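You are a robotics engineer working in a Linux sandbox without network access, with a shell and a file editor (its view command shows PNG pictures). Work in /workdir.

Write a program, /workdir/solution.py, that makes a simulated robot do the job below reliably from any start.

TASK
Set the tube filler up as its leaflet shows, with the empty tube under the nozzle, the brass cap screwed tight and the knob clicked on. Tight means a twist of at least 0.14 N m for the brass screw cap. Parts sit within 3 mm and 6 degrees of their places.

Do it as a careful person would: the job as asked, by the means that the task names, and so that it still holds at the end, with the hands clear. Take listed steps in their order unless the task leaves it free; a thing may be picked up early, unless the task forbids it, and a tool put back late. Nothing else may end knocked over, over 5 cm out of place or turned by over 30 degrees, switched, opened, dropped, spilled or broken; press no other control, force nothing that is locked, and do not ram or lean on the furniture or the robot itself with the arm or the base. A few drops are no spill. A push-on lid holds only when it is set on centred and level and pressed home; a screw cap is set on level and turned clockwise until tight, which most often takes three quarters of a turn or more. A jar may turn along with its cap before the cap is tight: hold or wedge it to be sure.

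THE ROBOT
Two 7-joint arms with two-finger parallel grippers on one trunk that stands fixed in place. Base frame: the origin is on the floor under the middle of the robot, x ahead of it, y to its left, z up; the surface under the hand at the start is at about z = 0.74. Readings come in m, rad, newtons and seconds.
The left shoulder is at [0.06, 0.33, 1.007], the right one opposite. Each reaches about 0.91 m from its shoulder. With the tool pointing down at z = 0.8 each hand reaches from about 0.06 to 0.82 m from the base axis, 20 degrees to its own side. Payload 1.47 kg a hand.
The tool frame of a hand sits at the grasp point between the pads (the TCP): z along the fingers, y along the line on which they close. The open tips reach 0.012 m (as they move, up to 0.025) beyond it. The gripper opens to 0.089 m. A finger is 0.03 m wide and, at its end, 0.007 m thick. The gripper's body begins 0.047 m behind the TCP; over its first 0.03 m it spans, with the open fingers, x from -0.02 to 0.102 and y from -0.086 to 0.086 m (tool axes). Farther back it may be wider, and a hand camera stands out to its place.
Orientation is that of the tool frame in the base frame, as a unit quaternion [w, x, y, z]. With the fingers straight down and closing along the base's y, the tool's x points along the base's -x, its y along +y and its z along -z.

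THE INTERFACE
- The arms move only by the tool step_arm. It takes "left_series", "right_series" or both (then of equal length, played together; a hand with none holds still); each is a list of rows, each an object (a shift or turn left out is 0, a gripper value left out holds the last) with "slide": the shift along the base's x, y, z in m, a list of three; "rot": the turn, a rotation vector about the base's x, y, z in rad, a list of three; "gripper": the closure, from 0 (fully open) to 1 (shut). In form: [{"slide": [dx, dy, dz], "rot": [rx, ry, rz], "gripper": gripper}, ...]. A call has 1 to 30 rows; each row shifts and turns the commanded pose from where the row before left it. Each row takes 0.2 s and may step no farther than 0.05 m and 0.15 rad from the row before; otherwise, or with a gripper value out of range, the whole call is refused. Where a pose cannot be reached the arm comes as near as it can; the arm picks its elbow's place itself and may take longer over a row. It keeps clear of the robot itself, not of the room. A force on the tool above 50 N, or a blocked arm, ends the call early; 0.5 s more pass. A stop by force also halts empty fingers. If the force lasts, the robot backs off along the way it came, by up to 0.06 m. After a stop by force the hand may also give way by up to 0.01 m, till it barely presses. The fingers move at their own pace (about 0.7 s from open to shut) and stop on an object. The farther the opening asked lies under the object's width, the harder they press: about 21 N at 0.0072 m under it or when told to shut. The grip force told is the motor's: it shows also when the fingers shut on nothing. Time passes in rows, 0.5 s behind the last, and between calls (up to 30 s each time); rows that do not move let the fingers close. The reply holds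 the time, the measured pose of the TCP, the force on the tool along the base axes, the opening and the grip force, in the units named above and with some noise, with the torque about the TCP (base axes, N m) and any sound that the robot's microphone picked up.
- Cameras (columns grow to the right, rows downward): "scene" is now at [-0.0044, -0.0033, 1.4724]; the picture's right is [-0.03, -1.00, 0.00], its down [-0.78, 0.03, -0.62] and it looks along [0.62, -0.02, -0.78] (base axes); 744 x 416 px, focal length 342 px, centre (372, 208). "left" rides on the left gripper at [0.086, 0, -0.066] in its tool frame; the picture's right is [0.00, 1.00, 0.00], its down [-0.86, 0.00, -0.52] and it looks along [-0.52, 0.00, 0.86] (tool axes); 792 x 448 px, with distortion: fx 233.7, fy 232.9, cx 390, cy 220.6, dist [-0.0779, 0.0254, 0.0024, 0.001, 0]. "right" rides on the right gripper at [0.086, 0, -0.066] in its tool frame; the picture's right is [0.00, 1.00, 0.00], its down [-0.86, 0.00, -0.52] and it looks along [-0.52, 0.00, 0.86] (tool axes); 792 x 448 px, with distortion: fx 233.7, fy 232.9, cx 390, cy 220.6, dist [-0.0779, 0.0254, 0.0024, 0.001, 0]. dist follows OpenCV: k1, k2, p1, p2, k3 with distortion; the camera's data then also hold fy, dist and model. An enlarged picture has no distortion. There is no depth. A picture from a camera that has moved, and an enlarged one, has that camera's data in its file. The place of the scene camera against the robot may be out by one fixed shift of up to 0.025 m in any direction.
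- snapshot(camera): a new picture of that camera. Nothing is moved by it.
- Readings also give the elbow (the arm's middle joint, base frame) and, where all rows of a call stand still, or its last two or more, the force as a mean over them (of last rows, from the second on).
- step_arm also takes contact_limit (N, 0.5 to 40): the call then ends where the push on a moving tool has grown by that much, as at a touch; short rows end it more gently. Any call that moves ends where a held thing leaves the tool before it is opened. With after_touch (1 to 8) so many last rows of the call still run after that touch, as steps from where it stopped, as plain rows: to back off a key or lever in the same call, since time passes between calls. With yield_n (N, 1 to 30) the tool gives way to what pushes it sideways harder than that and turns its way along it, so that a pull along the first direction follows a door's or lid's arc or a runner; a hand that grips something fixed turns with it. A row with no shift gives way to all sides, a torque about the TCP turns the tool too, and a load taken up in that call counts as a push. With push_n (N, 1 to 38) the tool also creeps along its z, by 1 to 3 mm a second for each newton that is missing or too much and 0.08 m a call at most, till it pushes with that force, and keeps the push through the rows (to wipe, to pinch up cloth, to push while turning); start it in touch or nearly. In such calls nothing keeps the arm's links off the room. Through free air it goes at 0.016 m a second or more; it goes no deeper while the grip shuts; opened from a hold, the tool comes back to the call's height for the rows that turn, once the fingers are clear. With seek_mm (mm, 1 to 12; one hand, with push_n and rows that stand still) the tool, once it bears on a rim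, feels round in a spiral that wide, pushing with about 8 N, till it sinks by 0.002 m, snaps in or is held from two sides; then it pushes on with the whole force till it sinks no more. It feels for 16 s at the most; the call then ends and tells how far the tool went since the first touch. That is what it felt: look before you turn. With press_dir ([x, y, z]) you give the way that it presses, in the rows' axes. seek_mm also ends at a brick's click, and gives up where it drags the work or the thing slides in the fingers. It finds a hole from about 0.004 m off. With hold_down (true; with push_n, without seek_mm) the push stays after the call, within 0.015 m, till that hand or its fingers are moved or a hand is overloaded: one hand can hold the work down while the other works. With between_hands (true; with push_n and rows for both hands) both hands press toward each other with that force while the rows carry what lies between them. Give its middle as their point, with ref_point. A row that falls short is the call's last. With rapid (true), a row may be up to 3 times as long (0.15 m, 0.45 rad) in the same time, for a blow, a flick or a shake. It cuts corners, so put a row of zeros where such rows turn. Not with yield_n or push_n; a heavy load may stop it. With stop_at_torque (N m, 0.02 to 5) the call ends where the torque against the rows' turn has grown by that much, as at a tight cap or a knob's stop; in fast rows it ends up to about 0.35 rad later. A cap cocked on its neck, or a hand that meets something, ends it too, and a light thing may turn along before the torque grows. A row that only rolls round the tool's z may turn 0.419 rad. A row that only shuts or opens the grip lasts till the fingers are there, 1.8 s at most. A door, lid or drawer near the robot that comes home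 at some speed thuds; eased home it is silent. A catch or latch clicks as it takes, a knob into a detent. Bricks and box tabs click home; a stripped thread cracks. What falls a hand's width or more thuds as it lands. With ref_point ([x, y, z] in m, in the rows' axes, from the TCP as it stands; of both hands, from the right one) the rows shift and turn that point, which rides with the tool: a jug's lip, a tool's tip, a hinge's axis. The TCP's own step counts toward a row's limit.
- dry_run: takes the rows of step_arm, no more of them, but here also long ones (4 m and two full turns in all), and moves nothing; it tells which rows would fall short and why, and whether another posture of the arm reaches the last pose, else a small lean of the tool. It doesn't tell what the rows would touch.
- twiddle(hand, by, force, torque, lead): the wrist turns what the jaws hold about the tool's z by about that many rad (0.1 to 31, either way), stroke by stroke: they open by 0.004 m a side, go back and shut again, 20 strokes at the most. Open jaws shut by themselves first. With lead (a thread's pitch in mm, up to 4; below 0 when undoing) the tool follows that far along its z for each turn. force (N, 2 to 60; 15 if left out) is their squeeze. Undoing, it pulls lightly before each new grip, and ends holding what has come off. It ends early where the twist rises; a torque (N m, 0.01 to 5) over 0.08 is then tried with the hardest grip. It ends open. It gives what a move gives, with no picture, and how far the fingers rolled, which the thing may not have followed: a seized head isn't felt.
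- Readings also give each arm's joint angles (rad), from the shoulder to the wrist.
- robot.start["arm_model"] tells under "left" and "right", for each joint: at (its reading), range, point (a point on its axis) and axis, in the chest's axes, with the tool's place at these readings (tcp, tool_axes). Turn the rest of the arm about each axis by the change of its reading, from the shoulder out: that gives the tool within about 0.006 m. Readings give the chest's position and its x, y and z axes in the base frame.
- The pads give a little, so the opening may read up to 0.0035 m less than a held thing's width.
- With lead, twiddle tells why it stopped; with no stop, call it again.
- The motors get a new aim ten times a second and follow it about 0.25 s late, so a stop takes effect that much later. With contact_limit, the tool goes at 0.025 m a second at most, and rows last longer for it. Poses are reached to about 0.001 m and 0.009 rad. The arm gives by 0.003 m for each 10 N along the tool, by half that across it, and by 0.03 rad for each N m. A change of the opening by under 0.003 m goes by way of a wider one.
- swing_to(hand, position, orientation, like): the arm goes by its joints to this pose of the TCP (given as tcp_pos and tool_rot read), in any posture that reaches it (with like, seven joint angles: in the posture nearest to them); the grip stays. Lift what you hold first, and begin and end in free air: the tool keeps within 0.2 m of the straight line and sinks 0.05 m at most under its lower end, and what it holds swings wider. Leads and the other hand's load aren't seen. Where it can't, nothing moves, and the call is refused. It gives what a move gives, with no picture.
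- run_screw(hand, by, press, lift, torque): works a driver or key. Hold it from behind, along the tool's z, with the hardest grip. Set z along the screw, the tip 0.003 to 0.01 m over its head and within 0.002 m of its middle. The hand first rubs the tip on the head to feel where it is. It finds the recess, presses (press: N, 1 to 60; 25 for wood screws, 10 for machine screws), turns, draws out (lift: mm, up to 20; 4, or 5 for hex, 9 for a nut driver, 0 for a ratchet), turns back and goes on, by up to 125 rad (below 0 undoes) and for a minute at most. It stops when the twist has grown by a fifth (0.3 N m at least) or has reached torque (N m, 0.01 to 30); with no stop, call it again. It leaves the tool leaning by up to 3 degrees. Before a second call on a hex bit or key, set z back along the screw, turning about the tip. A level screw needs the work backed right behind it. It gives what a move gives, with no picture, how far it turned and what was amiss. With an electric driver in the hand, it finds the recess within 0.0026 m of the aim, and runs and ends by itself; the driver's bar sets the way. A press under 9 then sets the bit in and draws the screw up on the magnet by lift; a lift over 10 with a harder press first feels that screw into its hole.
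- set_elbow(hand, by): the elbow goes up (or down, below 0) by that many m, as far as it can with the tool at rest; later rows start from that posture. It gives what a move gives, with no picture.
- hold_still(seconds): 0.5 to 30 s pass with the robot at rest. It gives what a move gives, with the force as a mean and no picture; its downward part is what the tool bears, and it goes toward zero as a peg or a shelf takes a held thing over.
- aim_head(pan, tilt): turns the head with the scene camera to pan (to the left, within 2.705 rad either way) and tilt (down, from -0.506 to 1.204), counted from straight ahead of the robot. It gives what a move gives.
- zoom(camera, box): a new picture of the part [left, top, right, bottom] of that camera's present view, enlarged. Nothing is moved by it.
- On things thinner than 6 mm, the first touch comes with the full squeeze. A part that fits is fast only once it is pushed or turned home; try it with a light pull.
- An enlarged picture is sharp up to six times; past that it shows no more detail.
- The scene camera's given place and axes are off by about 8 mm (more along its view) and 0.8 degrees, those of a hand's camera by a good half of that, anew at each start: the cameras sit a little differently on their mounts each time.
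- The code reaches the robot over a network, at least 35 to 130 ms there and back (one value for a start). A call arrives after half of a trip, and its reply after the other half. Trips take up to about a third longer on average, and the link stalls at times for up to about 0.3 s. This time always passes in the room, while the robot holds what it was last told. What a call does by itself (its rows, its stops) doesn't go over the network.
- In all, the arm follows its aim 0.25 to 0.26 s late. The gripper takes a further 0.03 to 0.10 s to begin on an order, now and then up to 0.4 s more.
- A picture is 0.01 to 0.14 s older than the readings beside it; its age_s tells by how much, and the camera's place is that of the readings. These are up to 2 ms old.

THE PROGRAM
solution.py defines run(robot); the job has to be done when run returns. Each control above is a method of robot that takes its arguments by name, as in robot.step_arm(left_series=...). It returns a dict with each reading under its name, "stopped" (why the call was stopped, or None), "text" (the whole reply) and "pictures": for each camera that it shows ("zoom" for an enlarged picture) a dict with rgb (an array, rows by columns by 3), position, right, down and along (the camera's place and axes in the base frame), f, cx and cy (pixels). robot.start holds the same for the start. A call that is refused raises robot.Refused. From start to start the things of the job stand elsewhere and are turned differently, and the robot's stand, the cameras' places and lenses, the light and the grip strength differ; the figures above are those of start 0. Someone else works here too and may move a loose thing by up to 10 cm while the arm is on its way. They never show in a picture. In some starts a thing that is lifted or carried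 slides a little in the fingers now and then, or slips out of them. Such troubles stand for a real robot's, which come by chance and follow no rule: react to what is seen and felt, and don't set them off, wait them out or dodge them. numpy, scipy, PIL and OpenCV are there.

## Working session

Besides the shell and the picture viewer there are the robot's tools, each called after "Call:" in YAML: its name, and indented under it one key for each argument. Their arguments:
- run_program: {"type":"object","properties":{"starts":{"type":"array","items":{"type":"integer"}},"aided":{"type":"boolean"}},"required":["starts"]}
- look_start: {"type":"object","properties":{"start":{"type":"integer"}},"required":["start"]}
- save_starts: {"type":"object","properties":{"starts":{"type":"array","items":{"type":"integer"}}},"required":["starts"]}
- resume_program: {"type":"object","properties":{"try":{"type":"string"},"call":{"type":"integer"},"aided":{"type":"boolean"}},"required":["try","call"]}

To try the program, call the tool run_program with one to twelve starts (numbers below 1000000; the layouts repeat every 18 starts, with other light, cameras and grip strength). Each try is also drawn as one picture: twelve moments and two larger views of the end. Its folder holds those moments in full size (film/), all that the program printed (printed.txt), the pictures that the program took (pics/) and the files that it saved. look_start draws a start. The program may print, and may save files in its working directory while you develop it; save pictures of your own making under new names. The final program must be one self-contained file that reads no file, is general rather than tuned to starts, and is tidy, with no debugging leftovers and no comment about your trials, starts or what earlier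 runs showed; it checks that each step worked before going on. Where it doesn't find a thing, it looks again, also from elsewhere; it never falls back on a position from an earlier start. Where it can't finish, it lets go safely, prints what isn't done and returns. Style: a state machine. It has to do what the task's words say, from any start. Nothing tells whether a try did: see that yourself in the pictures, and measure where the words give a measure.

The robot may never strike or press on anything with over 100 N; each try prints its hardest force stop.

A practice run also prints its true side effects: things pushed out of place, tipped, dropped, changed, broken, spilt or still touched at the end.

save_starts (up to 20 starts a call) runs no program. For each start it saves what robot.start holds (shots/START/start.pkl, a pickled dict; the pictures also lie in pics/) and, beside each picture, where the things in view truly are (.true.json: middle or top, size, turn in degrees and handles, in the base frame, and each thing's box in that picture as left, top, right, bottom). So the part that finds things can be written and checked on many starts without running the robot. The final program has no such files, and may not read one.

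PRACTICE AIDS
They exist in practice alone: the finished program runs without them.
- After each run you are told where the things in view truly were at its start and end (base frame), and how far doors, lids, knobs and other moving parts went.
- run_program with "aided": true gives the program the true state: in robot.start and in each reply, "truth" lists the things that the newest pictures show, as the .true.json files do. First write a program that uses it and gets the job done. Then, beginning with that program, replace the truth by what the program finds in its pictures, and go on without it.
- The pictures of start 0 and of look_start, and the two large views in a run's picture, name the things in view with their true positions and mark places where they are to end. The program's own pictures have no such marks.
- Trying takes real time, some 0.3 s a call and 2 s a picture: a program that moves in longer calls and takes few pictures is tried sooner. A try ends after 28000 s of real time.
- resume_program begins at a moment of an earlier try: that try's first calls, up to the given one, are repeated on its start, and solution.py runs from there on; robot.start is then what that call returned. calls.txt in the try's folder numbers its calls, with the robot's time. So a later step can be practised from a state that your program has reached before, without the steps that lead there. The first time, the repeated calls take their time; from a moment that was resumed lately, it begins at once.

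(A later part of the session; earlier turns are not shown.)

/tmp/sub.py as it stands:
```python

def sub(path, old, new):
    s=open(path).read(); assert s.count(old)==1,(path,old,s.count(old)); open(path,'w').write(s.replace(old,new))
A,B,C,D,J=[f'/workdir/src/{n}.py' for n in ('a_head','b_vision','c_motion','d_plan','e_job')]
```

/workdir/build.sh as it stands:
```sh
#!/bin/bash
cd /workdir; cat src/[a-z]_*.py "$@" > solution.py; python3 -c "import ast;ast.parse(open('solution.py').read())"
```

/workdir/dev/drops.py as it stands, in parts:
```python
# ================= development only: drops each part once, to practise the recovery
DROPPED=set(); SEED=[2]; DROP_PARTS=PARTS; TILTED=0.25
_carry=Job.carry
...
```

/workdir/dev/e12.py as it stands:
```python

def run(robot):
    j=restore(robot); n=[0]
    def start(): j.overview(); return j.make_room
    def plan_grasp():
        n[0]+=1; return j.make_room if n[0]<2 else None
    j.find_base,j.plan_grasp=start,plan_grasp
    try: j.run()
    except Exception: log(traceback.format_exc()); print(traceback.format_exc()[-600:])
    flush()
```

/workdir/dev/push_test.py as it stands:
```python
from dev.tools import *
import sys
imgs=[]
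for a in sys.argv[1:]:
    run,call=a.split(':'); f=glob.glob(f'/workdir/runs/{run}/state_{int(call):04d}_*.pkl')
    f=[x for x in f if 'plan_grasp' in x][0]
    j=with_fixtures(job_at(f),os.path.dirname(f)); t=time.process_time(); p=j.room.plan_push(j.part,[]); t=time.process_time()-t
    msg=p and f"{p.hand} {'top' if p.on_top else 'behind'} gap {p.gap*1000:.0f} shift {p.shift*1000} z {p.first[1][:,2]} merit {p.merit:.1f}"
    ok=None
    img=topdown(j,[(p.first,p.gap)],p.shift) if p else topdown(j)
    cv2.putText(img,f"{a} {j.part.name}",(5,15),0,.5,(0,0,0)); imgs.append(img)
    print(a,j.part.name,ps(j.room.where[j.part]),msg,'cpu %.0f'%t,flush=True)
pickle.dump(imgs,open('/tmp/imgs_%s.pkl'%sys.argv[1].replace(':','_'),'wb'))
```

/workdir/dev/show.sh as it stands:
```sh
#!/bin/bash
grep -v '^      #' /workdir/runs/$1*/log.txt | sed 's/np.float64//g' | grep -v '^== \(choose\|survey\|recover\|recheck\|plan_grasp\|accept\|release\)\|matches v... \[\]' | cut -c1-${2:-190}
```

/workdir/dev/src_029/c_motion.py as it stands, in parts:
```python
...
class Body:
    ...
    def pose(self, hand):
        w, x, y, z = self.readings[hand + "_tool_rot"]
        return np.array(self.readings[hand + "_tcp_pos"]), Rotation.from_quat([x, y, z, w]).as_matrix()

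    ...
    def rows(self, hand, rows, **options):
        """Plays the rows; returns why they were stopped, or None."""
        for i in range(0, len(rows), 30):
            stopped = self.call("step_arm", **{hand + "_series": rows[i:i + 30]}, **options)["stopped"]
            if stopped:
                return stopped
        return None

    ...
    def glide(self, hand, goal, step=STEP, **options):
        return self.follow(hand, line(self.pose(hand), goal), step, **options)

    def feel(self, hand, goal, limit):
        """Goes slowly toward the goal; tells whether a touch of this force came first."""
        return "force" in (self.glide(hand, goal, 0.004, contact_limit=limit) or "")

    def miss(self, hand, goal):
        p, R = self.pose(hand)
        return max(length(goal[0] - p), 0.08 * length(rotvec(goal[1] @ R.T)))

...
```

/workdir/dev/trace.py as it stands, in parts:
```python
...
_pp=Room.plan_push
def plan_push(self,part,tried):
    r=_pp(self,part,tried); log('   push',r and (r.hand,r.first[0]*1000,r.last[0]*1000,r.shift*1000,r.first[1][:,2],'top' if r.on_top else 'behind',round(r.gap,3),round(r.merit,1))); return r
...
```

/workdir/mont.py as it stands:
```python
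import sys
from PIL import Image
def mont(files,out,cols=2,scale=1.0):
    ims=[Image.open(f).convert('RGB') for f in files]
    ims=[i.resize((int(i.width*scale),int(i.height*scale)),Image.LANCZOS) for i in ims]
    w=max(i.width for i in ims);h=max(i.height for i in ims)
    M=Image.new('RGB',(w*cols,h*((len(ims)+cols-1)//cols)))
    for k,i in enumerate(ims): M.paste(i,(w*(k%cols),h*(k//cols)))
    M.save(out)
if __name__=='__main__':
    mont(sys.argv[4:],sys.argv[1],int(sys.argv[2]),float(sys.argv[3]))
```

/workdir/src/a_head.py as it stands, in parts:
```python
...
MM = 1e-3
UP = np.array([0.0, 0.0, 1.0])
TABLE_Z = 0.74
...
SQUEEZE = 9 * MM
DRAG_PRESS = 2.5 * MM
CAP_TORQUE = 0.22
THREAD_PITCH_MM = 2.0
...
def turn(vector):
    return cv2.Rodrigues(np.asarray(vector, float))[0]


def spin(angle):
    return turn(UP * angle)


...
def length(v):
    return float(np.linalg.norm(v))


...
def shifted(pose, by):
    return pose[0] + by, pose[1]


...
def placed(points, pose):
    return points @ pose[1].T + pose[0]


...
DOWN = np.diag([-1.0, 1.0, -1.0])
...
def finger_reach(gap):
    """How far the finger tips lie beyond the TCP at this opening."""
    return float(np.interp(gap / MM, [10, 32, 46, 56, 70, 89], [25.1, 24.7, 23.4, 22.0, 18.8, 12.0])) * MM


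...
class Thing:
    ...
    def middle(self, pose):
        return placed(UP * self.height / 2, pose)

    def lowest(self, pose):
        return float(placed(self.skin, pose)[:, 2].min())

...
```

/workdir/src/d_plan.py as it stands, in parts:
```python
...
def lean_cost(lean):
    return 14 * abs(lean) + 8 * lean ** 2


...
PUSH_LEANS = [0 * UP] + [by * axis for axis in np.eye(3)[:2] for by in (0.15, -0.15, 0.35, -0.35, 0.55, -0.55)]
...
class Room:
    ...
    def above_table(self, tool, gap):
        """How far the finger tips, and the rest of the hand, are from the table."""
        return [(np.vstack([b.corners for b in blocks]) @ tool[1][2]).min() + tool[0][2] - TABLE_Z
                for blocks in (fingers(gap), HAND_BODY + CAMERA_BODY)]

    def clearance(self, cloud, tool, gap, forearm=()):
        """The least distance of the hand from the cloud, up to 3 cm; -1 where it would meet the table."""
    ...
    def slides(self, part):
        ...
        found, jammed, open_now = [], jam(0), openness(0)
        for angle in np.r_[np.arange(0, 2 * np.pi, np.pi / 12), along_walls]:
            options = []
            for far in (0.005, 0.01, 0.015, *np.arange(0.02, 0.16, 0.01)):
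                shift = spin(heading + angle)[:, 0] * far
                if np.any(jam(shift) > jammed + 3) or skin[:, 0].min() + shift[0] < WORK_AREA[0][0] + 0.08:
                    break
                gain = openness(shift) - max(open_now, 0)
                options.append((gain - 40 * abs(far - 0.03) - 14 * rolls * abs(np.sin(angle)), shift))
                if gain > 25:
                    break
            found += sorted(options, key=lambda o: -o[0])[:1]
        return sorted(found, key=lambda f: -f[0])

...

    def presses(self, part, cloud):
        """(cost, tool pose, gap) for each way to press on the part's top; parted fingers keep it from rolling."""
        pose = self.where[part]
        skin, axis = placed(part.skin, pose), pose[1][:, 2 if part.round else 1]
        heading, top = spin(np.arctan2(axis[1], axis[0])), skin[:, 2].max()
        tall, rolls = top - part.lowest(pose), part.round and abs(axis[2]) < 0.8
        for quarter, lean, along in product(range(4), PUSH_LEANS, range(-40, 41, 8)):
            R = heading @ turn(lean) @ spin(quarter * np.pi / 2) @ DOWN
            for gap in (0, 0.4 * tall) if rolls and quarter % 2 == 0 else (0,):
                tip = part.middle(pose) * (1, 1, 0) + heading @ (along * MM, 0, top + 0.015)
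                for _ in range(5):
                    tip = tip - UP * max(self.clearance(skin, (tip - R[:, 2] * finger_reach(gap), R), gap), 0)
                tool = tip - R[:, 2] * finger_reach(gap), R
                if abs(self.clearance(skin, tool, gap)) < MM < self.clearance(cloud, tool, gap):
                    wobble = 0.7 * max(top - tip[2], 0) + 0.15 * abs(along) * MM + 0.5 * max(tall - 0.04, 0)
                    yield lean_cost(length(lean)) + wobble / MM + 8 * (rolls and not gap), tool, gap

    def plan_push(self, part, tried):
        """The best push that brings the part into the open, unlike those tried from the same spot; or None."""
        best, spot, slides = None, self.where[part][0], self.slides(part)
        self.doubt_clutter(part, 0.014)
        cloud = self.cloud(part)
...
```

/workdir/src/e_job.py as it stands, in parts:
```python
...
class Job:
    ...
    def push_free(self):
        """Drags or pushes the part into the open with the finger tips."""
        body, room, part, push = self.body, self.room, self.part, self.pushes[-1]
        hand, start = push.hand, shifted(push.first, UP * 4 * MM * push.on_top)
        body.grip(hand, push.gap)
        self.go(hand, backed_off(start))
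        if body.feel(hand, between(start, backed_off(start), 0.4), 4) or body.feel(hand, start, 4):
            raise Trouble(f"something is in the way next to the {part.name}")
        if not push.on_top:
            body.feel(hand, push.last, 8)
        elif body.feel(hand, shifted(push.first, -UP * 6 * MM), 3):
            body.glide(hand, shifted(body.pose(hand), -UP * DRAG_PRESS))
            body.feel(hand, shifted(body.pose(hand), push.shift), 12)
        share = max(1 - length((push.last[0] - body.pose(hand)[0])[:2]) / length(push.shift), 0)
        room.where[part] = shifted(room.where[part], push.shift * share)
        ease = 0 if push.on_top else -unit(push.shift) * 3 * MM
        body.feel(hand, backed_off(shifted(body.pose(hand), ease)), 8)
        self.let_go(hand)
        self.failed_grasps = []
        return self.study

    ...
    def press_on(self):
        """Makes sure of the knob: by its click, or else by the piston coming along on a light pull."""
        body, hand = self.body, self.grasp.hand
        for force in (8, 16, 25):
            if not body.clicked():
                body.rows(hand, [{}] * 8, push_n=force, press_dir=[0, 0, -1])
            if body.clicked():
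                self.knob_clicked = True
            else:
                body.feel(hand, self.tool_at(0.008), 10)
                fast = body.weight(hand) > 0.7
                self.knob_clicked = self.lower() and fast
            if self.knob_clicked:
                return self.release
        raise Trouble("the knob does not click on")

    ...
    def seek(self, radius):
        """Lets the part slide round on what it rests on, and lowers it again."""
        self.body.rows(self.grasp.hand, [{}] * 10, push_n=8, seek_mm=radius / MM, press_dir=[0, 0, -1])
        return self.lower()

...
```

Call:
resume_program:
  try: "030_start61"
  call: 100

```text
start 61: the program ran to its end; ended at 474 s after 90 calls; force stops 0; side effects: none; picture: runs/037_start61/film.png
truly, at the start (base frame, m): tube socket middle [0.413, 0.114, 0.761], turned -170.0 degrees; empty paint tube middle [0.489, 0.202, 0.785], turned -90.0 degrees; yoke middle [0.584, 0.178, 0.756], turned -90.0 degrees; brass nozzle middle [0.626, 0.029, 0.76], turned 140.0 degrees; steel barrel middle [0.542, -0.217, 0.771], turned 46.0 degrees; piston middle [0.445, -0.168, 0.781], turned -85.0 degrees; brass screw cap middle [0.622, -0.091, 0.747], turned -11.0 degrees; palm knob middle [0.373, -0.017, 0.752], turned -125.0 degrees; brass-gear roll middle [0.527, -0.38, 0.774], turned -90.0 degrees
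truly, at the end (base frame, m): tube socket middle [0.688, -0.062, 0.756], turned -10.0 degrees; empty paint tube middle [0.489, 0.202, 0.785], turned -90.0 degrees; yoke middle [0.584, 0.178, 0.756], turned -90.0 degrees; brass nozzle middle [0.626, 0.029, 0.76], turned 141.0 degrees; steel barrel middle [0.542, -0.217, 0.771], turned 46.0 degrees; piston middle [0.445, -0.168, 0.781], turned -85.0 degrees; brass screw cap middle [0.32, 0.12, 0.747], turned 14.0 degrees; palm knob middle [0.373, -0.017, 0.752], turned -125.0 degrees; leaflet middle [0.806, 0.087, 0.873], turned -92.0 degrees; two-gear roll middle [0.599, -0.375, 0.774], turned -90.0 degrees; black-gear roll middle [0.671, -0.372, 0.774], turned -90.0 degrees; brass-gear roll middle [0.527, -0.38, 0.774], turned -90.0 degrees
```

```bash
cd /workdir; grep -A9 '== push_free' runs/037*/log.txt | cut -c1-220; dev/show.sh 037
```

```text
== push_free tube socket #7 t=269.2 cpu=5
      #8 275.6 step_arm l n1  [ 280.2  520.2 1020. ] F [0.5, 1.0, -0.2] gap 0.0125 0.0 q [-0.   2.5 -0.   1.3 -2.2] 
      #9 282.4 step_arm l n30  [ 663.9   80.4 1036.4] F [-0.1, 0.0, 0.1] gap 0.0125 0.1 q [ 0.6  1.6 -0.6  0.9 -0.9] 
      #10 284.1 step_arm l n5  [ 651.   -41.1 1020.3] F [-0.3, 0.7, 0.5] gap 0.0125 0.0 q [ 0.6  1.5 -0.7  0.8 -0.7] 
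      #11 286.2 step_arm l n8  [649.1 -37.6 861.9] F [0.1, 1.1, -0.1] gap 0.0125 0.1 q [ 0.4  1.7 -1.   0.5 -0.5] 
      #12 287.1 step_arm l n1  [650.  -39.7 862.9] F [0.2, 0.0, -0.3] gap 0.0125 0.0 q [ 0.4  1.7 -1.   0.5 -0.5] 
      #13 290.2 step_arm l n13 {'contact_limit': 4} [665.1 -43.1 825.9] F [0.4, -0.3, -0.3] gap 0.0125 0.1 q [ 0.4  1.6 -1.   0.5 -0.4] 
      #14 292.6 step_arm l n9 {'contact_limit': 4} [675.2 -44.7 800.2] F [-0.1, -1.0, 0.1] gap 0.0125 0.0 q [ 0.4  1.5 -1.1  0.5 -0.4] 
      #15 294.0 step_arm l n5 {'contact_limit': 3} [675.4 -44.3 794.5] F [-0.5, 0.0, -0.3] gap 0.0125 0.1 q [ 0.4  1.5 -1.1  0.5 -0.4] ['stopped in row 5 (left hand): the force on the tool changed by as much as was asked
      #16 294.8 step_arm l n1  [676.5 -44.6 794.6] F [-0.4, 0.4, 2.8] gap 0.0125 0.0 q [ 0.4  1.5 -1.1  0.5 -0.4] 
== make_room tube socket #7 t=269.2 cpu=1
   push ('left', array([675.68, -44.42, 796.12]), array([ 619.05, -161.43,  796.12]), array([ -56.63, -117.02,    0.  ]), array([ 0.51, -0.1 , -0.85]), 'top', (0.013), (8.5))
== push_free tube socket #7 t=269.2 cpu=5
== study tube socket #20 t=309.6 cpu=5
   recognise ['v001', 'v002'] None None believed [ 627.57 -190.09  756.  ] tilt 90.0 az 79
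== look_for tube socket #33 t=342.7 cpu=8
   changes [array([722., -51.,   0.]), array([796., 105.,   0.]), array([998.,  69.,   0.]), array([1007.,  -99.,    0.]), array([ 572., -230.,    0.])]
   matches v003 [('[683.19 -42.89 756.  ] tilt 90.0 az -96', 0.68), ('[686.87 -43.26 756.  ] tilt 90.0 az -101', 0.61), ('[677.48 -85.06 756.  ] tilt 90.0 az 77', 0.53), ('[1046.18   30.99  
== study tube socket #38 t=357.3 cpu=11
   recognise ['v004', 'v005'] [0.88, 0.7] [684.46 -83.27 756.  ] tilt 90.0 az 80 believed [683.19 -42.89 756.  ] tilt 90.0 az -96
== make_room tube socket #49 t=380.8 cpu=12
   push ('right', array([679.75, -61.07, 796.25]), array([625.5 , -35.45, 796.25]), array([-54.26,  25.62,   0.  ]), array([ 0.34, -0.06, -0.94]), 'top', (0.013), (5.0))
== examine brass screw cap #53 t=401.0 cpu=19
   confirm v007 0.79 [621.65 -91.46 740.  ] tilt 0.0 az 0 believed [615.63 -90.72 740.  ] tilt 0.0 az 0
== take brass screw cap #58 t=412.6 cpu=20
   reached brass screw cap right kind () lean 0.00 yaw 2.62 merit 8.2 [621.76 -91.71 740.19] tilt 0.0 az 0 0.79 held [ 0.   0.  24.5]
== put_aside brass screw cap #66 t=425.8 cpu=20
   sight v009 0.69 held [-0.07 -0.01 25.31] slid [0.25 0.02 0.6 ] pose [319.83 119.66 771.39] tilt 0.3 az 30 stack [0. 0. 0.]
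== study tube socket #79 t=451.9 cpu=21
   recognise ['v011', 'v012'] [0.89, 0.7] [684.39 -83.24 756.  ] tilt 90.0 az 80 believed [684.46 -83.27 756.  ] tilt 90.0 az 80
```

```bash
cd /workdir; cat > /tmp/ed.py <<'E'
exec(open('/tmp/sub.py').read())
sub(J,'''        if not push.on_top:
            body.feel(hand, push.last, 8)
        elif body.feel(hand, shifted(push.first, -UP * 6 * MM), 3):
            body.glide(hand, shifted(body.pose(hand), -UP * DRAG_PRESS))
            body.feel(hand, shifted(body.pose(hand), push.shift), 12)
''','''        if push.on_top:
            body.drag(hand, push.shift, push.first[0][2] - 6 * MM)
        else:
            body.feel(hand, push.last, 8)
''')
sub(A,'''DRAG_PRESS = 2.5 * MM
''','')
sub(C,'''    def miss(self, hand, goal):''','''    def press(self, hand, force, rows, **options):
        """Presses straight down with this force, for so many rows."""
        self.rows(hand, [{}] * rows, push_n=force, press_dir=[0, 0, -1], **options)

    def drag(self, hand, shift, floor):
        """Presses on what lies under the fingers and slides it along, until the hand is stopped or sinks to floor."""
        legs = int(np.ceil(length(shift) / 0.02))
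        tool = self.pose(hand)
        for _ in range(legs if self.feel(hand, shifted(tool, UP * (floor - tool[0][2])), 3) else 0):
            self.press(hand, 8, 6)
            if self.pose(hand)[0][2] < floor or self.feel(hand, shifted(self.pose(hand), shift / legs), 12):
                break

    def miss(self, hand, goal):''')
sub(J,'''body.rows(hand, [{}] * 8, push_n=force, press_dir=[0, 0, -1])''','''body.press(hand, force, 8)''')
sub(J,'''self.body.rows(self.grasp.hand, [{}] * 10, push_n=8, seek_mm=radius / MM, press_dir=[0, 0, -1])''','''self.body.press(self.grasp.hand, 8, 10, seek_mm=radius / MM)''')
E
python3 /tmp/ed.py; ./build.sh dev/trace.py dev/e10.py dev/e12.py
```

```text
(no output)
```

Call:
resume_program:
  try: "030_start61"
  call: 100

```text
start 61: the program ran to its end; ended at 420 s after 72 calls; force stops 0; side effects: none; picture: runs/038_start61/film.png
truly, at the start (base frame, m): tube socket middle [0.413, 0.114, 0.761], turned -170.0 degrees; empty paint tube middle [0.489, 0.202, 0.785], turned -90.0 degrees; yoke middle [0.584, 0.178, 0.756], turned -90.0 degrees; brass nozzle middle [0.626, 0.029, 0.76], turned 140.0 degrees; steel barrel middle [0.542, -0.217, 0.771], turned 46.0 degrees; piston middle [0.445, -0.168, 0.781], turned -85.0 degrees; brass screw cap middle [0.622, -0.091, 0.747], turned -11.0 degrees; palm knob middle [0.373, -0.017, 0.752], turned -125.0 degrees; brass-gear roll middle [0.527, -0.38, 0.774], turned -90.0 degrees
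truly, at the end (base frame, m): tube socket middle [0.692, -0.055, 0.756], turned -10.0 degrees; empty paint tube middle [0.489, 0.202, 0.785], turned -90.0 degrees; yoke middle [0.584, 0.178, 0.756], turned -90.0 degrees; brass nozzle middle [0.626, 0.029, 0.76], turned 141.0 degrees; steel barrel middle [0.542, -0.217, 0.771], turned 46.0 degrees; piston middle [0.445, -0.168, 0.781], turned -85.0 degrees; brass screw cap middle [0.32, 0.119, 0.747], turned 18.0 degrees; palm knob middle [0.373, -0.017, 0.752], turned -125.0 degrees; leaflet middle [0.809, 0.087, 0.873], turned -92.0 degrees; two-gear roll middle [0.599, -0.375, 0.774], turned -90.0 degrees; black-gear roll middle [0.671, -0.372, 0.774], turned -90.0 degrees; brass-gear roll middle [0.527, -0.38, 0.774], turned -90.0 degrees
```

```bash
cd /workdir; grep -A22 '== push_free' runs/038*/log.txt | cut -c1-150 | sed -n '8,23p'; dev/show.sh 038
```

```text
      #14 291.0 step_arm l n9 {'contact_limit': 4} [675.4 -44.7 799.7] F [-0.3, 0.9, 0.0] gap 0.0125 0.0 q [ 0.4  1.5 -1.1  0.5 -0.4] 
      #15 292.6 step_arm l n5 {'contact_limit': 3} [675.  -45.  794.7] F [0.4, 0.5, -0.1] gap 0.0125 0.1 q [ 0.4  1.5 -1.1  0.5 -0.4] ['stopped in row
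      #16 294.3 step_arm l n6 {'push_n': 8} [675.9 -45.2 787.9] F [-2.4, 0.8, 5.2] gap 0.0135 0.8 q [ 0.4  1.5 -1.1  0.5 -0.4] 
      #17 298.7 step_arm l n19 {'contact_limit': 8} [649.9 -39.4 846.3] F [0.1, 0.1, 0.0] gap 0.0129 0.0 q [ 0.4  1.7 -1.   0.5 -0.4] 
      #18 301.0 step_arm l n9  [624.2 -34.7 908.4] F [-0.3, -0.3, 0.3] gap 0.0129 0.0 q [ 0.5  1.8 -0.9  0.6 -0.5] 
== study tube socket #18 t=301.0 cpu=4
      #19 302.9 step_arm l n6  [ 624.4  -34.2 1019.8] F [-0.1, 0.1, -0.5] gap 0.0129 0.1 q [ 0.6  1.6 -0.7  0.8 -0.7] 
      #20 309.5 step_arm l n30  [ 310.7  520.4 1025.2] F [-0.4, 0.1, 1.1] gap 0.0129 0.0 q [-0.1  2.4 -0.1  1.3 -2.1] 
      #21 310.6 step_arm l n3  [ 280.   519.6 1020.7] F [0.2, -0.1, 0.0] gap 0.0129 0.0 q [-0.1  2.5 -0.1  1.3 -2.2] 
      #22 316.6 step_arm r n27  [ 658.2  -95.9 1020.5] F [-0.4, 0.3, -0.2] gap 0.0888 0.0 q [ 0.7  1.7 -0.3  0.7  1.3] 
      #23 318.8 step_arm r n8  [657.7 -94.  866.4] F [-0.3, 0.9, 0.3] gap 0.0888 0.0 q [ 0.5  1.9 -0.6  0.4  1.5] 
      #26 321.5 step_arm r n5  [655.5 -93.5 929.8] F [-0.2, -0.4, -0.1] gap 0.0888 0.0 q [ 0.6  1.9 -0.4  0.5  1.4] 
      #27 328.0 step_arm r n30  [654.2 -50.  928.5] F [-0.8, 0.2, -0.3] gap 0.0888 0.0 q [ 1.1  1.4 -0.8  1.2 -1.4] 
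      #28 329.0 step_arm r n2  [653.1 -45.4 930.8] F [-0.3, -0.5, 0.1] gap 0.0888 0.0 q [ 1.1  1.4 -0.8  1.2 -1.5] 
      #29 329.9 step_arm r n2  [651.9 -44.8 872.7] F [0.3, 0.0, -0.8] gap 0.0888 0.1 q [ 1.1  1.4 -0.9  1.1 -1.4] 
   recognise ['v001', 'v002'] [0.86, 0.68] [688.77 -75.98 756.  ] tilt 90.0 az 80 believed [682.83 -75.91 756.  ] tilt 90.0 az 79
== make_room tube socket #7 t=269.2 cpu=0
   push ('left', array([675.68, -44.42, 796.12]), array([ 619.05, -161.43,  796.12]), array([ -56.63, -117.02,    0.  ]), array([ 0.51, -0.1 , -0.85]), 'top', (0.013), (8.5))
== push_free tube socket #7 t=269.2 cpu=4
== study tube socket #18 t=301.0 cpu=4
   recognise ['v001', 'v002'] [0.86, 0.68] [688.77 -75.98 756.  ] tilt 90.0 az 80 believed [682.83 -75.91 756.  ] tilt 90.0 az 79
== make_room tube socket #31 t=331.0 cpu=6
   push ('right', array([683.96, -53.81, 796.25]), array([624.88, -43.38, 796.25]), array([-59.09,  10.43,   0.  ]), array([ 0.34, -0.06, -0.94]), 'top', (0.013), (-0.1))
== examine brass screw cap #35 t=348.9 cpu=10
   confirm v004 0.8 [621.36 -91.42 740.  ] tilt 0.0 az 0 believed [615.63 -90.72 740.  ] tilt 0.0 az 0
== take brass screw cap #41 t=361.0 cpu=12
   reached brass screw cap right kind () lean 0.00 yaw 2.62 merit 8.3 [621.62 -91.63 740.22] tilt 0.0 az 0 0.79 held [ 0.   0.  24.5]
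== put_aside brass screw cap #49 t=374.4 cpu=12
   sight v006 0.68 held [-0.07 -0.02 24.68] slid [-0.06  0.01  0.  ] pose [320.08 119.87 772.12] tilt 0.2 az 30 stack [0. 0. 0.]
== study tube socket #62 t=400.5 cpu=12
   recognise ['v008', 'v009'] [0.74, 0.71] [688.71 -75.87 756.  ] tilt 90.0 az 80 believed [688.77 -75.98 756.  ] tilt 90.0 az 80
```

```bash
cd /workdir; cat > /tmp/ed.py <<'E'
exec(open('/tmp/sub.py').read())
s=open(D).read()
a=s.index('    def presses(self'); b=s.index('    def plan_push(')
s=s[:a]+'''    def presses(self, part, cloud):
        """(cost, tool pose, gap) for each way to press on the part's top; one that rolls is held astride."""
        pose = self.where[part]
        skin, axis = placed(part.skin, pose), pose[1][:, 2 if part.round else 1]
        heading, top = spin(np.arctan2(axis[1], axis[0])), skin[:, 2].max()
        tall, rolls = top - part.lowest(pose), part.round and abs(axis[2]) < 0.8
        for quarter, lean, along, share in product(range(0, 4, 1 + rolls), PUSH_LEANS, range(-40, 41, 8),
                                                   (0.4, 0.65) if rolls else (0,)):
            if rolls and abs(lean[0]) > share - 0.2:
                continue
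            R, gap = heading @ turn(lean) @ spin(quarter * np.pi / 2) @ DOWN, share * tall
            centre = part.middle(pose) * (1, 1, 0) + heading @ (along * MM, 0, top - tall / 2 * rolls)
            tool = centre - R[:, 2] * (tall / 2 * rolls + 0.02 + finger_reach(gap)), R
            for _ in range(5):
                tool = shifted(tool, R[:, 2] * max(self.clearance(skin, tool, gap), 0))
            if abs(self.clearance(skin, tool, gap)) < MM < self.clearance(cloud, tool, gap):
                below_top = top - TABLE_Z - self.above_table(tool, gap)[0]
                wobble = 0.4 * below_top + 0.15 * abs(along) * MM + 0.5 * max(tall - 0.04, 0) - 0.3 * gap
                yield lean_cost(length(lean)) + wobble / MM, tool, gap

'''+s[b:]
open(D,'w').write(s)
E
python3 /tmp/ed.py; export PYTHONPATH=$PYTHONPATH:/workdir; (python3 dev/push_test.py 030_start61:124 030_start57:201 030_start59:265 027_start41:629 > /tmp/a.txt 2>&1 &  python3 dev/push_test.py 027_start46:94 027_start42:445 027_start41:149 030_start62:547 > /tmp/b.txt 2>&1; wait); cat /tmp/a.txt /tmp/b.txt;  ./build.sh dev/trace.py dev/e10.py dev/e12.py
```

```text
030_start61:124 tube socket [683.6 -75.  756. ] tilt 90.0 az 79 left top gap 21 shift [ -56.48 -117.09    0.  ] z [ 0.337 -0.064 -0.939] merit 14.5 cpu 2
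030_start57:201 empty tube [592.5 260.7 750. ] tilt 90.0 az -112 left top gap 8 shift [-1.91  -4.621  0.   ] z [ 0.  0. -1.] merit -5.0 cpu 5
030_start59:265 yoke [587.5 126.6 748.4] tilt 20.5 az -87 left top gap 0 shift [ 26.65  -13.775   0.   ] z [ 0.  0. -1.] merit 0.2 cpu 21
027_start41:629 palm knob [462.1  61.3 764. ] tilt 180.0 az 180 right top gap 0 shift [-30.   0.   0.] z [ 0.  0. -1.] merit 12.3 cpu 10
027_start46:94 tube socket [721.   80.7 756.1] tilt 87.0 az 87 left top gap 14 shift [-49.154 -75.392   0.   ] z [ 0.149 -0.008 -0.989] merit 21.1 cpu 3
027_start42:445 piston [ 597.2 -157.6  760.1] tilt 93.1 az 126 right top gap 26 shift [ 46.718 -64.941   0.   ] z [-0.087  0.121 -0.989] merit 27.2 cpu 2
027_start41:149 empty tube [538.7 141.8 750. ] tilt 90.0 az 103 left top gap 8 shift [  0.482 129.999   0.   ] z [ 0.  0. -1.] merit 23.6 cpu 6
030_start62:547 brass screw cap [513.7  27.7 763.6] tilt 158.0 az -24 right top gap 0 shift [-34.467 -20.298   0.   ] z [ 0.  0. -1.] merit 19.5 cpu 6
```

Call:
resume_program:
  try: "030_start61"
  call: 100

```text
start 61: the program ran to its end; ended at 433 s after 74 calls; force stops 0; side effects: none; picture: runs/039_start61/film.png
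truly, at the start (base frame, m): tube socket middle [0.413, 0.114, 0.761], turned -170.0 degrees; empty paint tube middle [0.489, 0.202, 0.785], turned -90.0 degrees; yoke middle [0.584, 0.178, 0.756], turned -90.0 degrees; brass nozzle middle [0.626, 0.029, 0.76], turned 140.0 degrees; steel barrel middle [0.542, -0.217, 0.771], turned 46.0 degrees; piston middle [0.445, -0.168, 0.781], turned -85.0 degrees; brass screw cap middle [0.622, -0.091, 0.747], turned -11.0 degrees; palm knob middle [0.373, -0.017, 0.752], turned -125.0 degrees; brass-gear roll middle [0.527, -0.38, 0.774], turned -90.0 degrees
truly, at the end (base frame, m): tube socket middle [0.612, -0.268, 0.756], turned -8.0 degrees; empty paint tube middle [0.489, 0.202, 0.785], turned -90.0 degrees; yoke middle [0.584, 0.178, 0.756], turned -90.0 degrees; brass nozzle middle [0.626, 0.029, 0.76], turned 141.0 degrees; steel barrel middle [0.542, -0.217, 0.771], turned 46.0 degrees; piston middle [0.445, -0.168, 0.781], turned -85.0 degrees; brass screw cap middle [0.618, -0.092, 0.747], turned -14.0 degrees; palm knob middle [0.373, -0.017, 0.752], turned -125.0 degrees; black-gear roll middle [0.671, -0.372, 0.774], turned -90.0 degrees; two-gear roll middle [0.599, -0.375, 0.774], turned -90.0 degrees; brass-gear roll middle [0.527, -0.38, 0.774], turned -90.0 degrees; leaflet middle [0.805, 0.087, 0.873], turned -93.0 degrees; leaflet middle [0.893, -0.61, 0.873], turned -90.0 degrees
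```

```bash
cd /workdir; grep -A26 '== push_free' runs/039*/log.txt | cut -c1-150 | sed -n '8,24p'; dev/show.sh 039
```

```text
      #13 291.5 step_arm l n5 {'contact_limit': 3} [675.7 -45.3 789.2] F [0.9, 0.3, 0.5] gap 0.0211 0.4 q [ 0.4  1.4 -0.7  0.7 -0.8] ['stopped in row 
      #14 293.3 step_arm l n6 {'push_n': 8} [676.3 -46.1 788.2] F [-2.1, 1.4, 8.3] gap 0.0214 1.5 q [ 0.4  1.4 -0.7  0.7 -0.8] 
      #15 295.2 step_arm l n7 {'contact_limit': 12} [670.  -61.3 788.3] F [1.1, 2.4, 7.4] gap 0.0214 2.0 q [ 0.4  1.3 -0.7  0.7 -0.7] 
      #16 297.5 step_arm l n6 {'push_n': 8} [669.6 -61.7 788.3] F [0.7, 2.2, 6.6] gap 0.0214 1.7 q [ 0.4  1.3 -0.7  0.7 -0.7] 
      #17 299.4 step_arm l n7 {'contact_limit': 12} [662.1 -77.8 788.2] F [1.4, 1.3, 7.3] gap 0.0214 2.3 q [ 0.4  1.3 -0.7  0.7 -0.7] 
      #18 301.2 step_arm l n6 {'push_n': 8} [662.1 -78.  788.2] F [0.4, 1.3, 7.5] gap 0.0214 2.6 q [ 0.4  1.3 -0.7  0.7 -0.7] 
      #19 303.1 step_arm l n7 {'contact_limit': 12} [654.5 -93.9 788. ] F [-0.2, 2.3, 8.7] gap 0.022 2.7 q [ 0.4  1.3 -0.7  0.7 -0.7] 
      #20 304.9 step_arm l n6 {'push_n': 8} [654.3 -94.2 788. ] F [0.2, 2.2, 7.6] gap 0.022 2.5 q [ 0.4  1.3 -0.7  0.7 -0.7] 
      #21 306.8 step_arm l n7 {'contact_limit': 12} [ 646.6 -110.1  788. ] F [0.9, 0.8, 5.8] gap 0.0216 2.6 q [ 0.4  1.3 -0.7  0.7 -0.7] 
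      #22 308.6 step_arm l n6 {'push_n': 8} [ 646.7 -110.4  788. ] F [1.1, 1.7, 7.7] gap 0.0221 2.9 q [ 0.4  1.3 -0.7  0.7 -0.7] 
      #23 310.5 step_arm l n7 {'contact_limit': 12} [ 639.4 -126.1  787.9] F [1.4, 3.1, 8.5] gap 0.0218 2.6 q [ 0.4  1.2 -0.7  0.7 -0.7] 
      #24 312.3 step_arm l n6 {'push_n': 8} [ 639.1 -126.3  787.9] F [1.5, 1.0, 8.0] gap 0.022 3.0 q [ 0.4  1.2 -0.7  0.7 -0.7] 
      #25 314.2 step_arm l n7 {'contact_limit': 12} [ 630.7 -142.8  788.1] F [0.4, 1.2, 7.2] gap 0.022 2.5 q [ 0.4  1.2 -0.7  0.8 -0.6] 
      #26 316.0 step_arm l n6 {'push_n': 8} [ 630.7 -143.   788.1] F [0.0, 2.0, 9.4] gap 0.022 3.1 q [ 0.4  1.2 -0.7  0.8 -0.6] 
      #27 317.9 step_arm l n7 {'contact_limit': 12} [ 623.1 -159.7  788. ] F [0.4, 2.9, 8.1] gap 0.022 2.3 q [ 0.4  1.2 -0.7  0.8 -0.6] 
      #28 319.4 step_arm l n20 {'contact_limit': 8} [ 618.  -159.5  788.7] F [1.1, -0.3, 0.2] gap 0.022 1.0 q [ 0.4  1.2 -0.7  0.8 -0.6] ['stopped in 
      #29 321.8 step_arm l n9  [ 601.4 -156.1  856.6] F [-0.3, 0.4, -0.4] gap 0.0204 0.1 q [ 0.4  1.3 -0.7  0.9 -0.6] 
== make_room tube socket #6 t=269.3 cpu=0
   push ('left', array([676.25, -44.52, 790.25]), array([ 619.61, -161.54,  790.25]), array([ -56.63, -117.02,    0.  ]), array([ 0.34, -0.06, -0.94]), 'top', (0.021), (14.9))
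== push_free tube socket #6 t=269.3 cpu=4
== study tube socket #29 t=321.8 cpu=4
   recognise ['v001', 'v002'] [0.78, 0.68] [ 625.5  -189.16  757.58] tilt 93.4 az 78 believed [ 628.18 -188.83  756.  ] tilt 90.0 az 79
== make_room tube socket #42 t=354.5 cpu=4
   push ('right', array([ 629.8 , -168.65,  793.26]), array([ 623.65, -198.01,  793.26]), array([ -6.15, -29.36,   0.  ]), array([ 0.,  0., -1.]), 'top', (0.022), (10.7))
== push_free tube socket #42 t=354.5 cpu=6
== study tube socket #51 t=376.8 cpu=6
   recognise ['v003', 'v004'] None None believed [ 625.5  -189.16  757.58] tilt 93.4 az 78
== look_for tube socket #61 t=399.1 cpu=10
   changes [array([ 590., -260.,    0.]), array([607., -93.,   0.]), array([398., 111.,   0.]), array([811., -71.,   0.]), array([815., -34.,   0.])]
   matches v005 [('[ 601.17 -242.37  756.  ] tilt 90.0 az -92', 0.58), ('[ 596.74 -283.47  756.  ] tilt 90.0 az 74', 0.58), ('[ 607.06 -244.16  756.  ] tilt 90.0 az -103', 0.53)]
== study tube socket #66 t=415.2 cpu=13
   recognise ['v006', 'v007'] [0.61, 0.78] [ 609.36 -288.39  756.  ] tilt 90.0 az 82 believed [ 601.17 -242.37  756.  ] tilt 90.0 az -92
```

```bash
cd /workdir; grep -A14 '== push_free tube socket #42' runs/039*/log.txt | cut -c1-170 | sed -n '3,11p'; cat > /tmp/ed.py <<'E'
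exec(open('/tmp/sub.py').read())
sub(D,'''                options.append((gain - 40 * abs(far - 0.03) - 14 * rolls * abs(np.sin(angle)), shift))''','''                effort = max(40 * (far - 0.03), 200 * (0.03 - far)) + 10 * rolls * abs(np.sin(angle))
                options.append((gain - effort, shift))''')
E
python3 /tmp/ed.py; export PYTHONPATH=$PYTHONPATH:/workdir; python3 dev/push_test.py 030_start57:201; cp -r src dev/src_040; sed -i 's/SEED=\[2\]/SEED=[3]/' dev/drops.py; ./build.sh dev/trace.py dev/drops.py; python3 mont.py /tmp/m.png 2 0.7 runs/039_start61/v00[1-4]*.jpg
```

```text
      #44 359.0 step_arm r n1  [ 631.4 -142.2  904.1] F [-0.4, 0.8, 0.3] gap 0.0223 0.1 q [ 1.3  1.5 -0.9  1.4 -0.7] 
      #45 361.9 step_arm r n12  [ 629.2 -169.1  903. ] F [0.6, 1.2, 0.9] gap 0.0223 0.0 q [ 1.3  1.5 -0.9  1.4 -0.6] 
      #46 362.9 step_arm r n2  [ 629.6 -168.4  868.2] F [-0.3, -0.5, 0.6] gap 0.0223 0.2 q [ 1.3  1.6 -0.9  1.3 -0.6] 
      #47 366.0 step_arm r n13 {'contact_limit': 4} [ 629.9 -168.1  825. ] F [0.6, -0.5, 0.6] gap 0.0223 0.0 q [ 1.2  1.6 -1.   1.2 -0.5] 
      #48 368.4 step_arm r n9 {'contact_limit': 4} [ 630.3 -168.1  797. ] F [0.4, 0.7, -0.3] gap 0.0223 0.0 q [ 1.2  1.6 -1.   1.2 -0.5] 
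      #49 369.9 step_arm r n5 {'contact_limit': 3} [ 630.  -168.4  787.6] F [-0.3, 1.3, 1.1] gap 0.0223 0.0 q [ 1.1  1.6 -1.   1.2 -0.5] 
      #50 374.5 step_arm r n20 {'contact_limit': 8} [ 629.8 -168.6  857.1] F [-0.2, 0.4, -0.8] gap 0.0223 0.0 q [ 1.2  1.6 -1.   1.3 -0.5] 
      #51 376.8 step_arm r n9  [ 630.5 -168.   927.1] F [0.5, -0.3, -0.4] gap 0.0223 0.1 q [ 1.3  1.5 -0.9  1.4 -0.6] 
== study tube socket #51 t=376.8 cpu=6
030_start57:201 empty tube [592.5 260.7 750. ] tilt 90.0 az -112 left top gap 8 shift [11.459 27.725  0.   ] z [ 0.057  0.138 -0.989] merit -5.5 cpu 5
```

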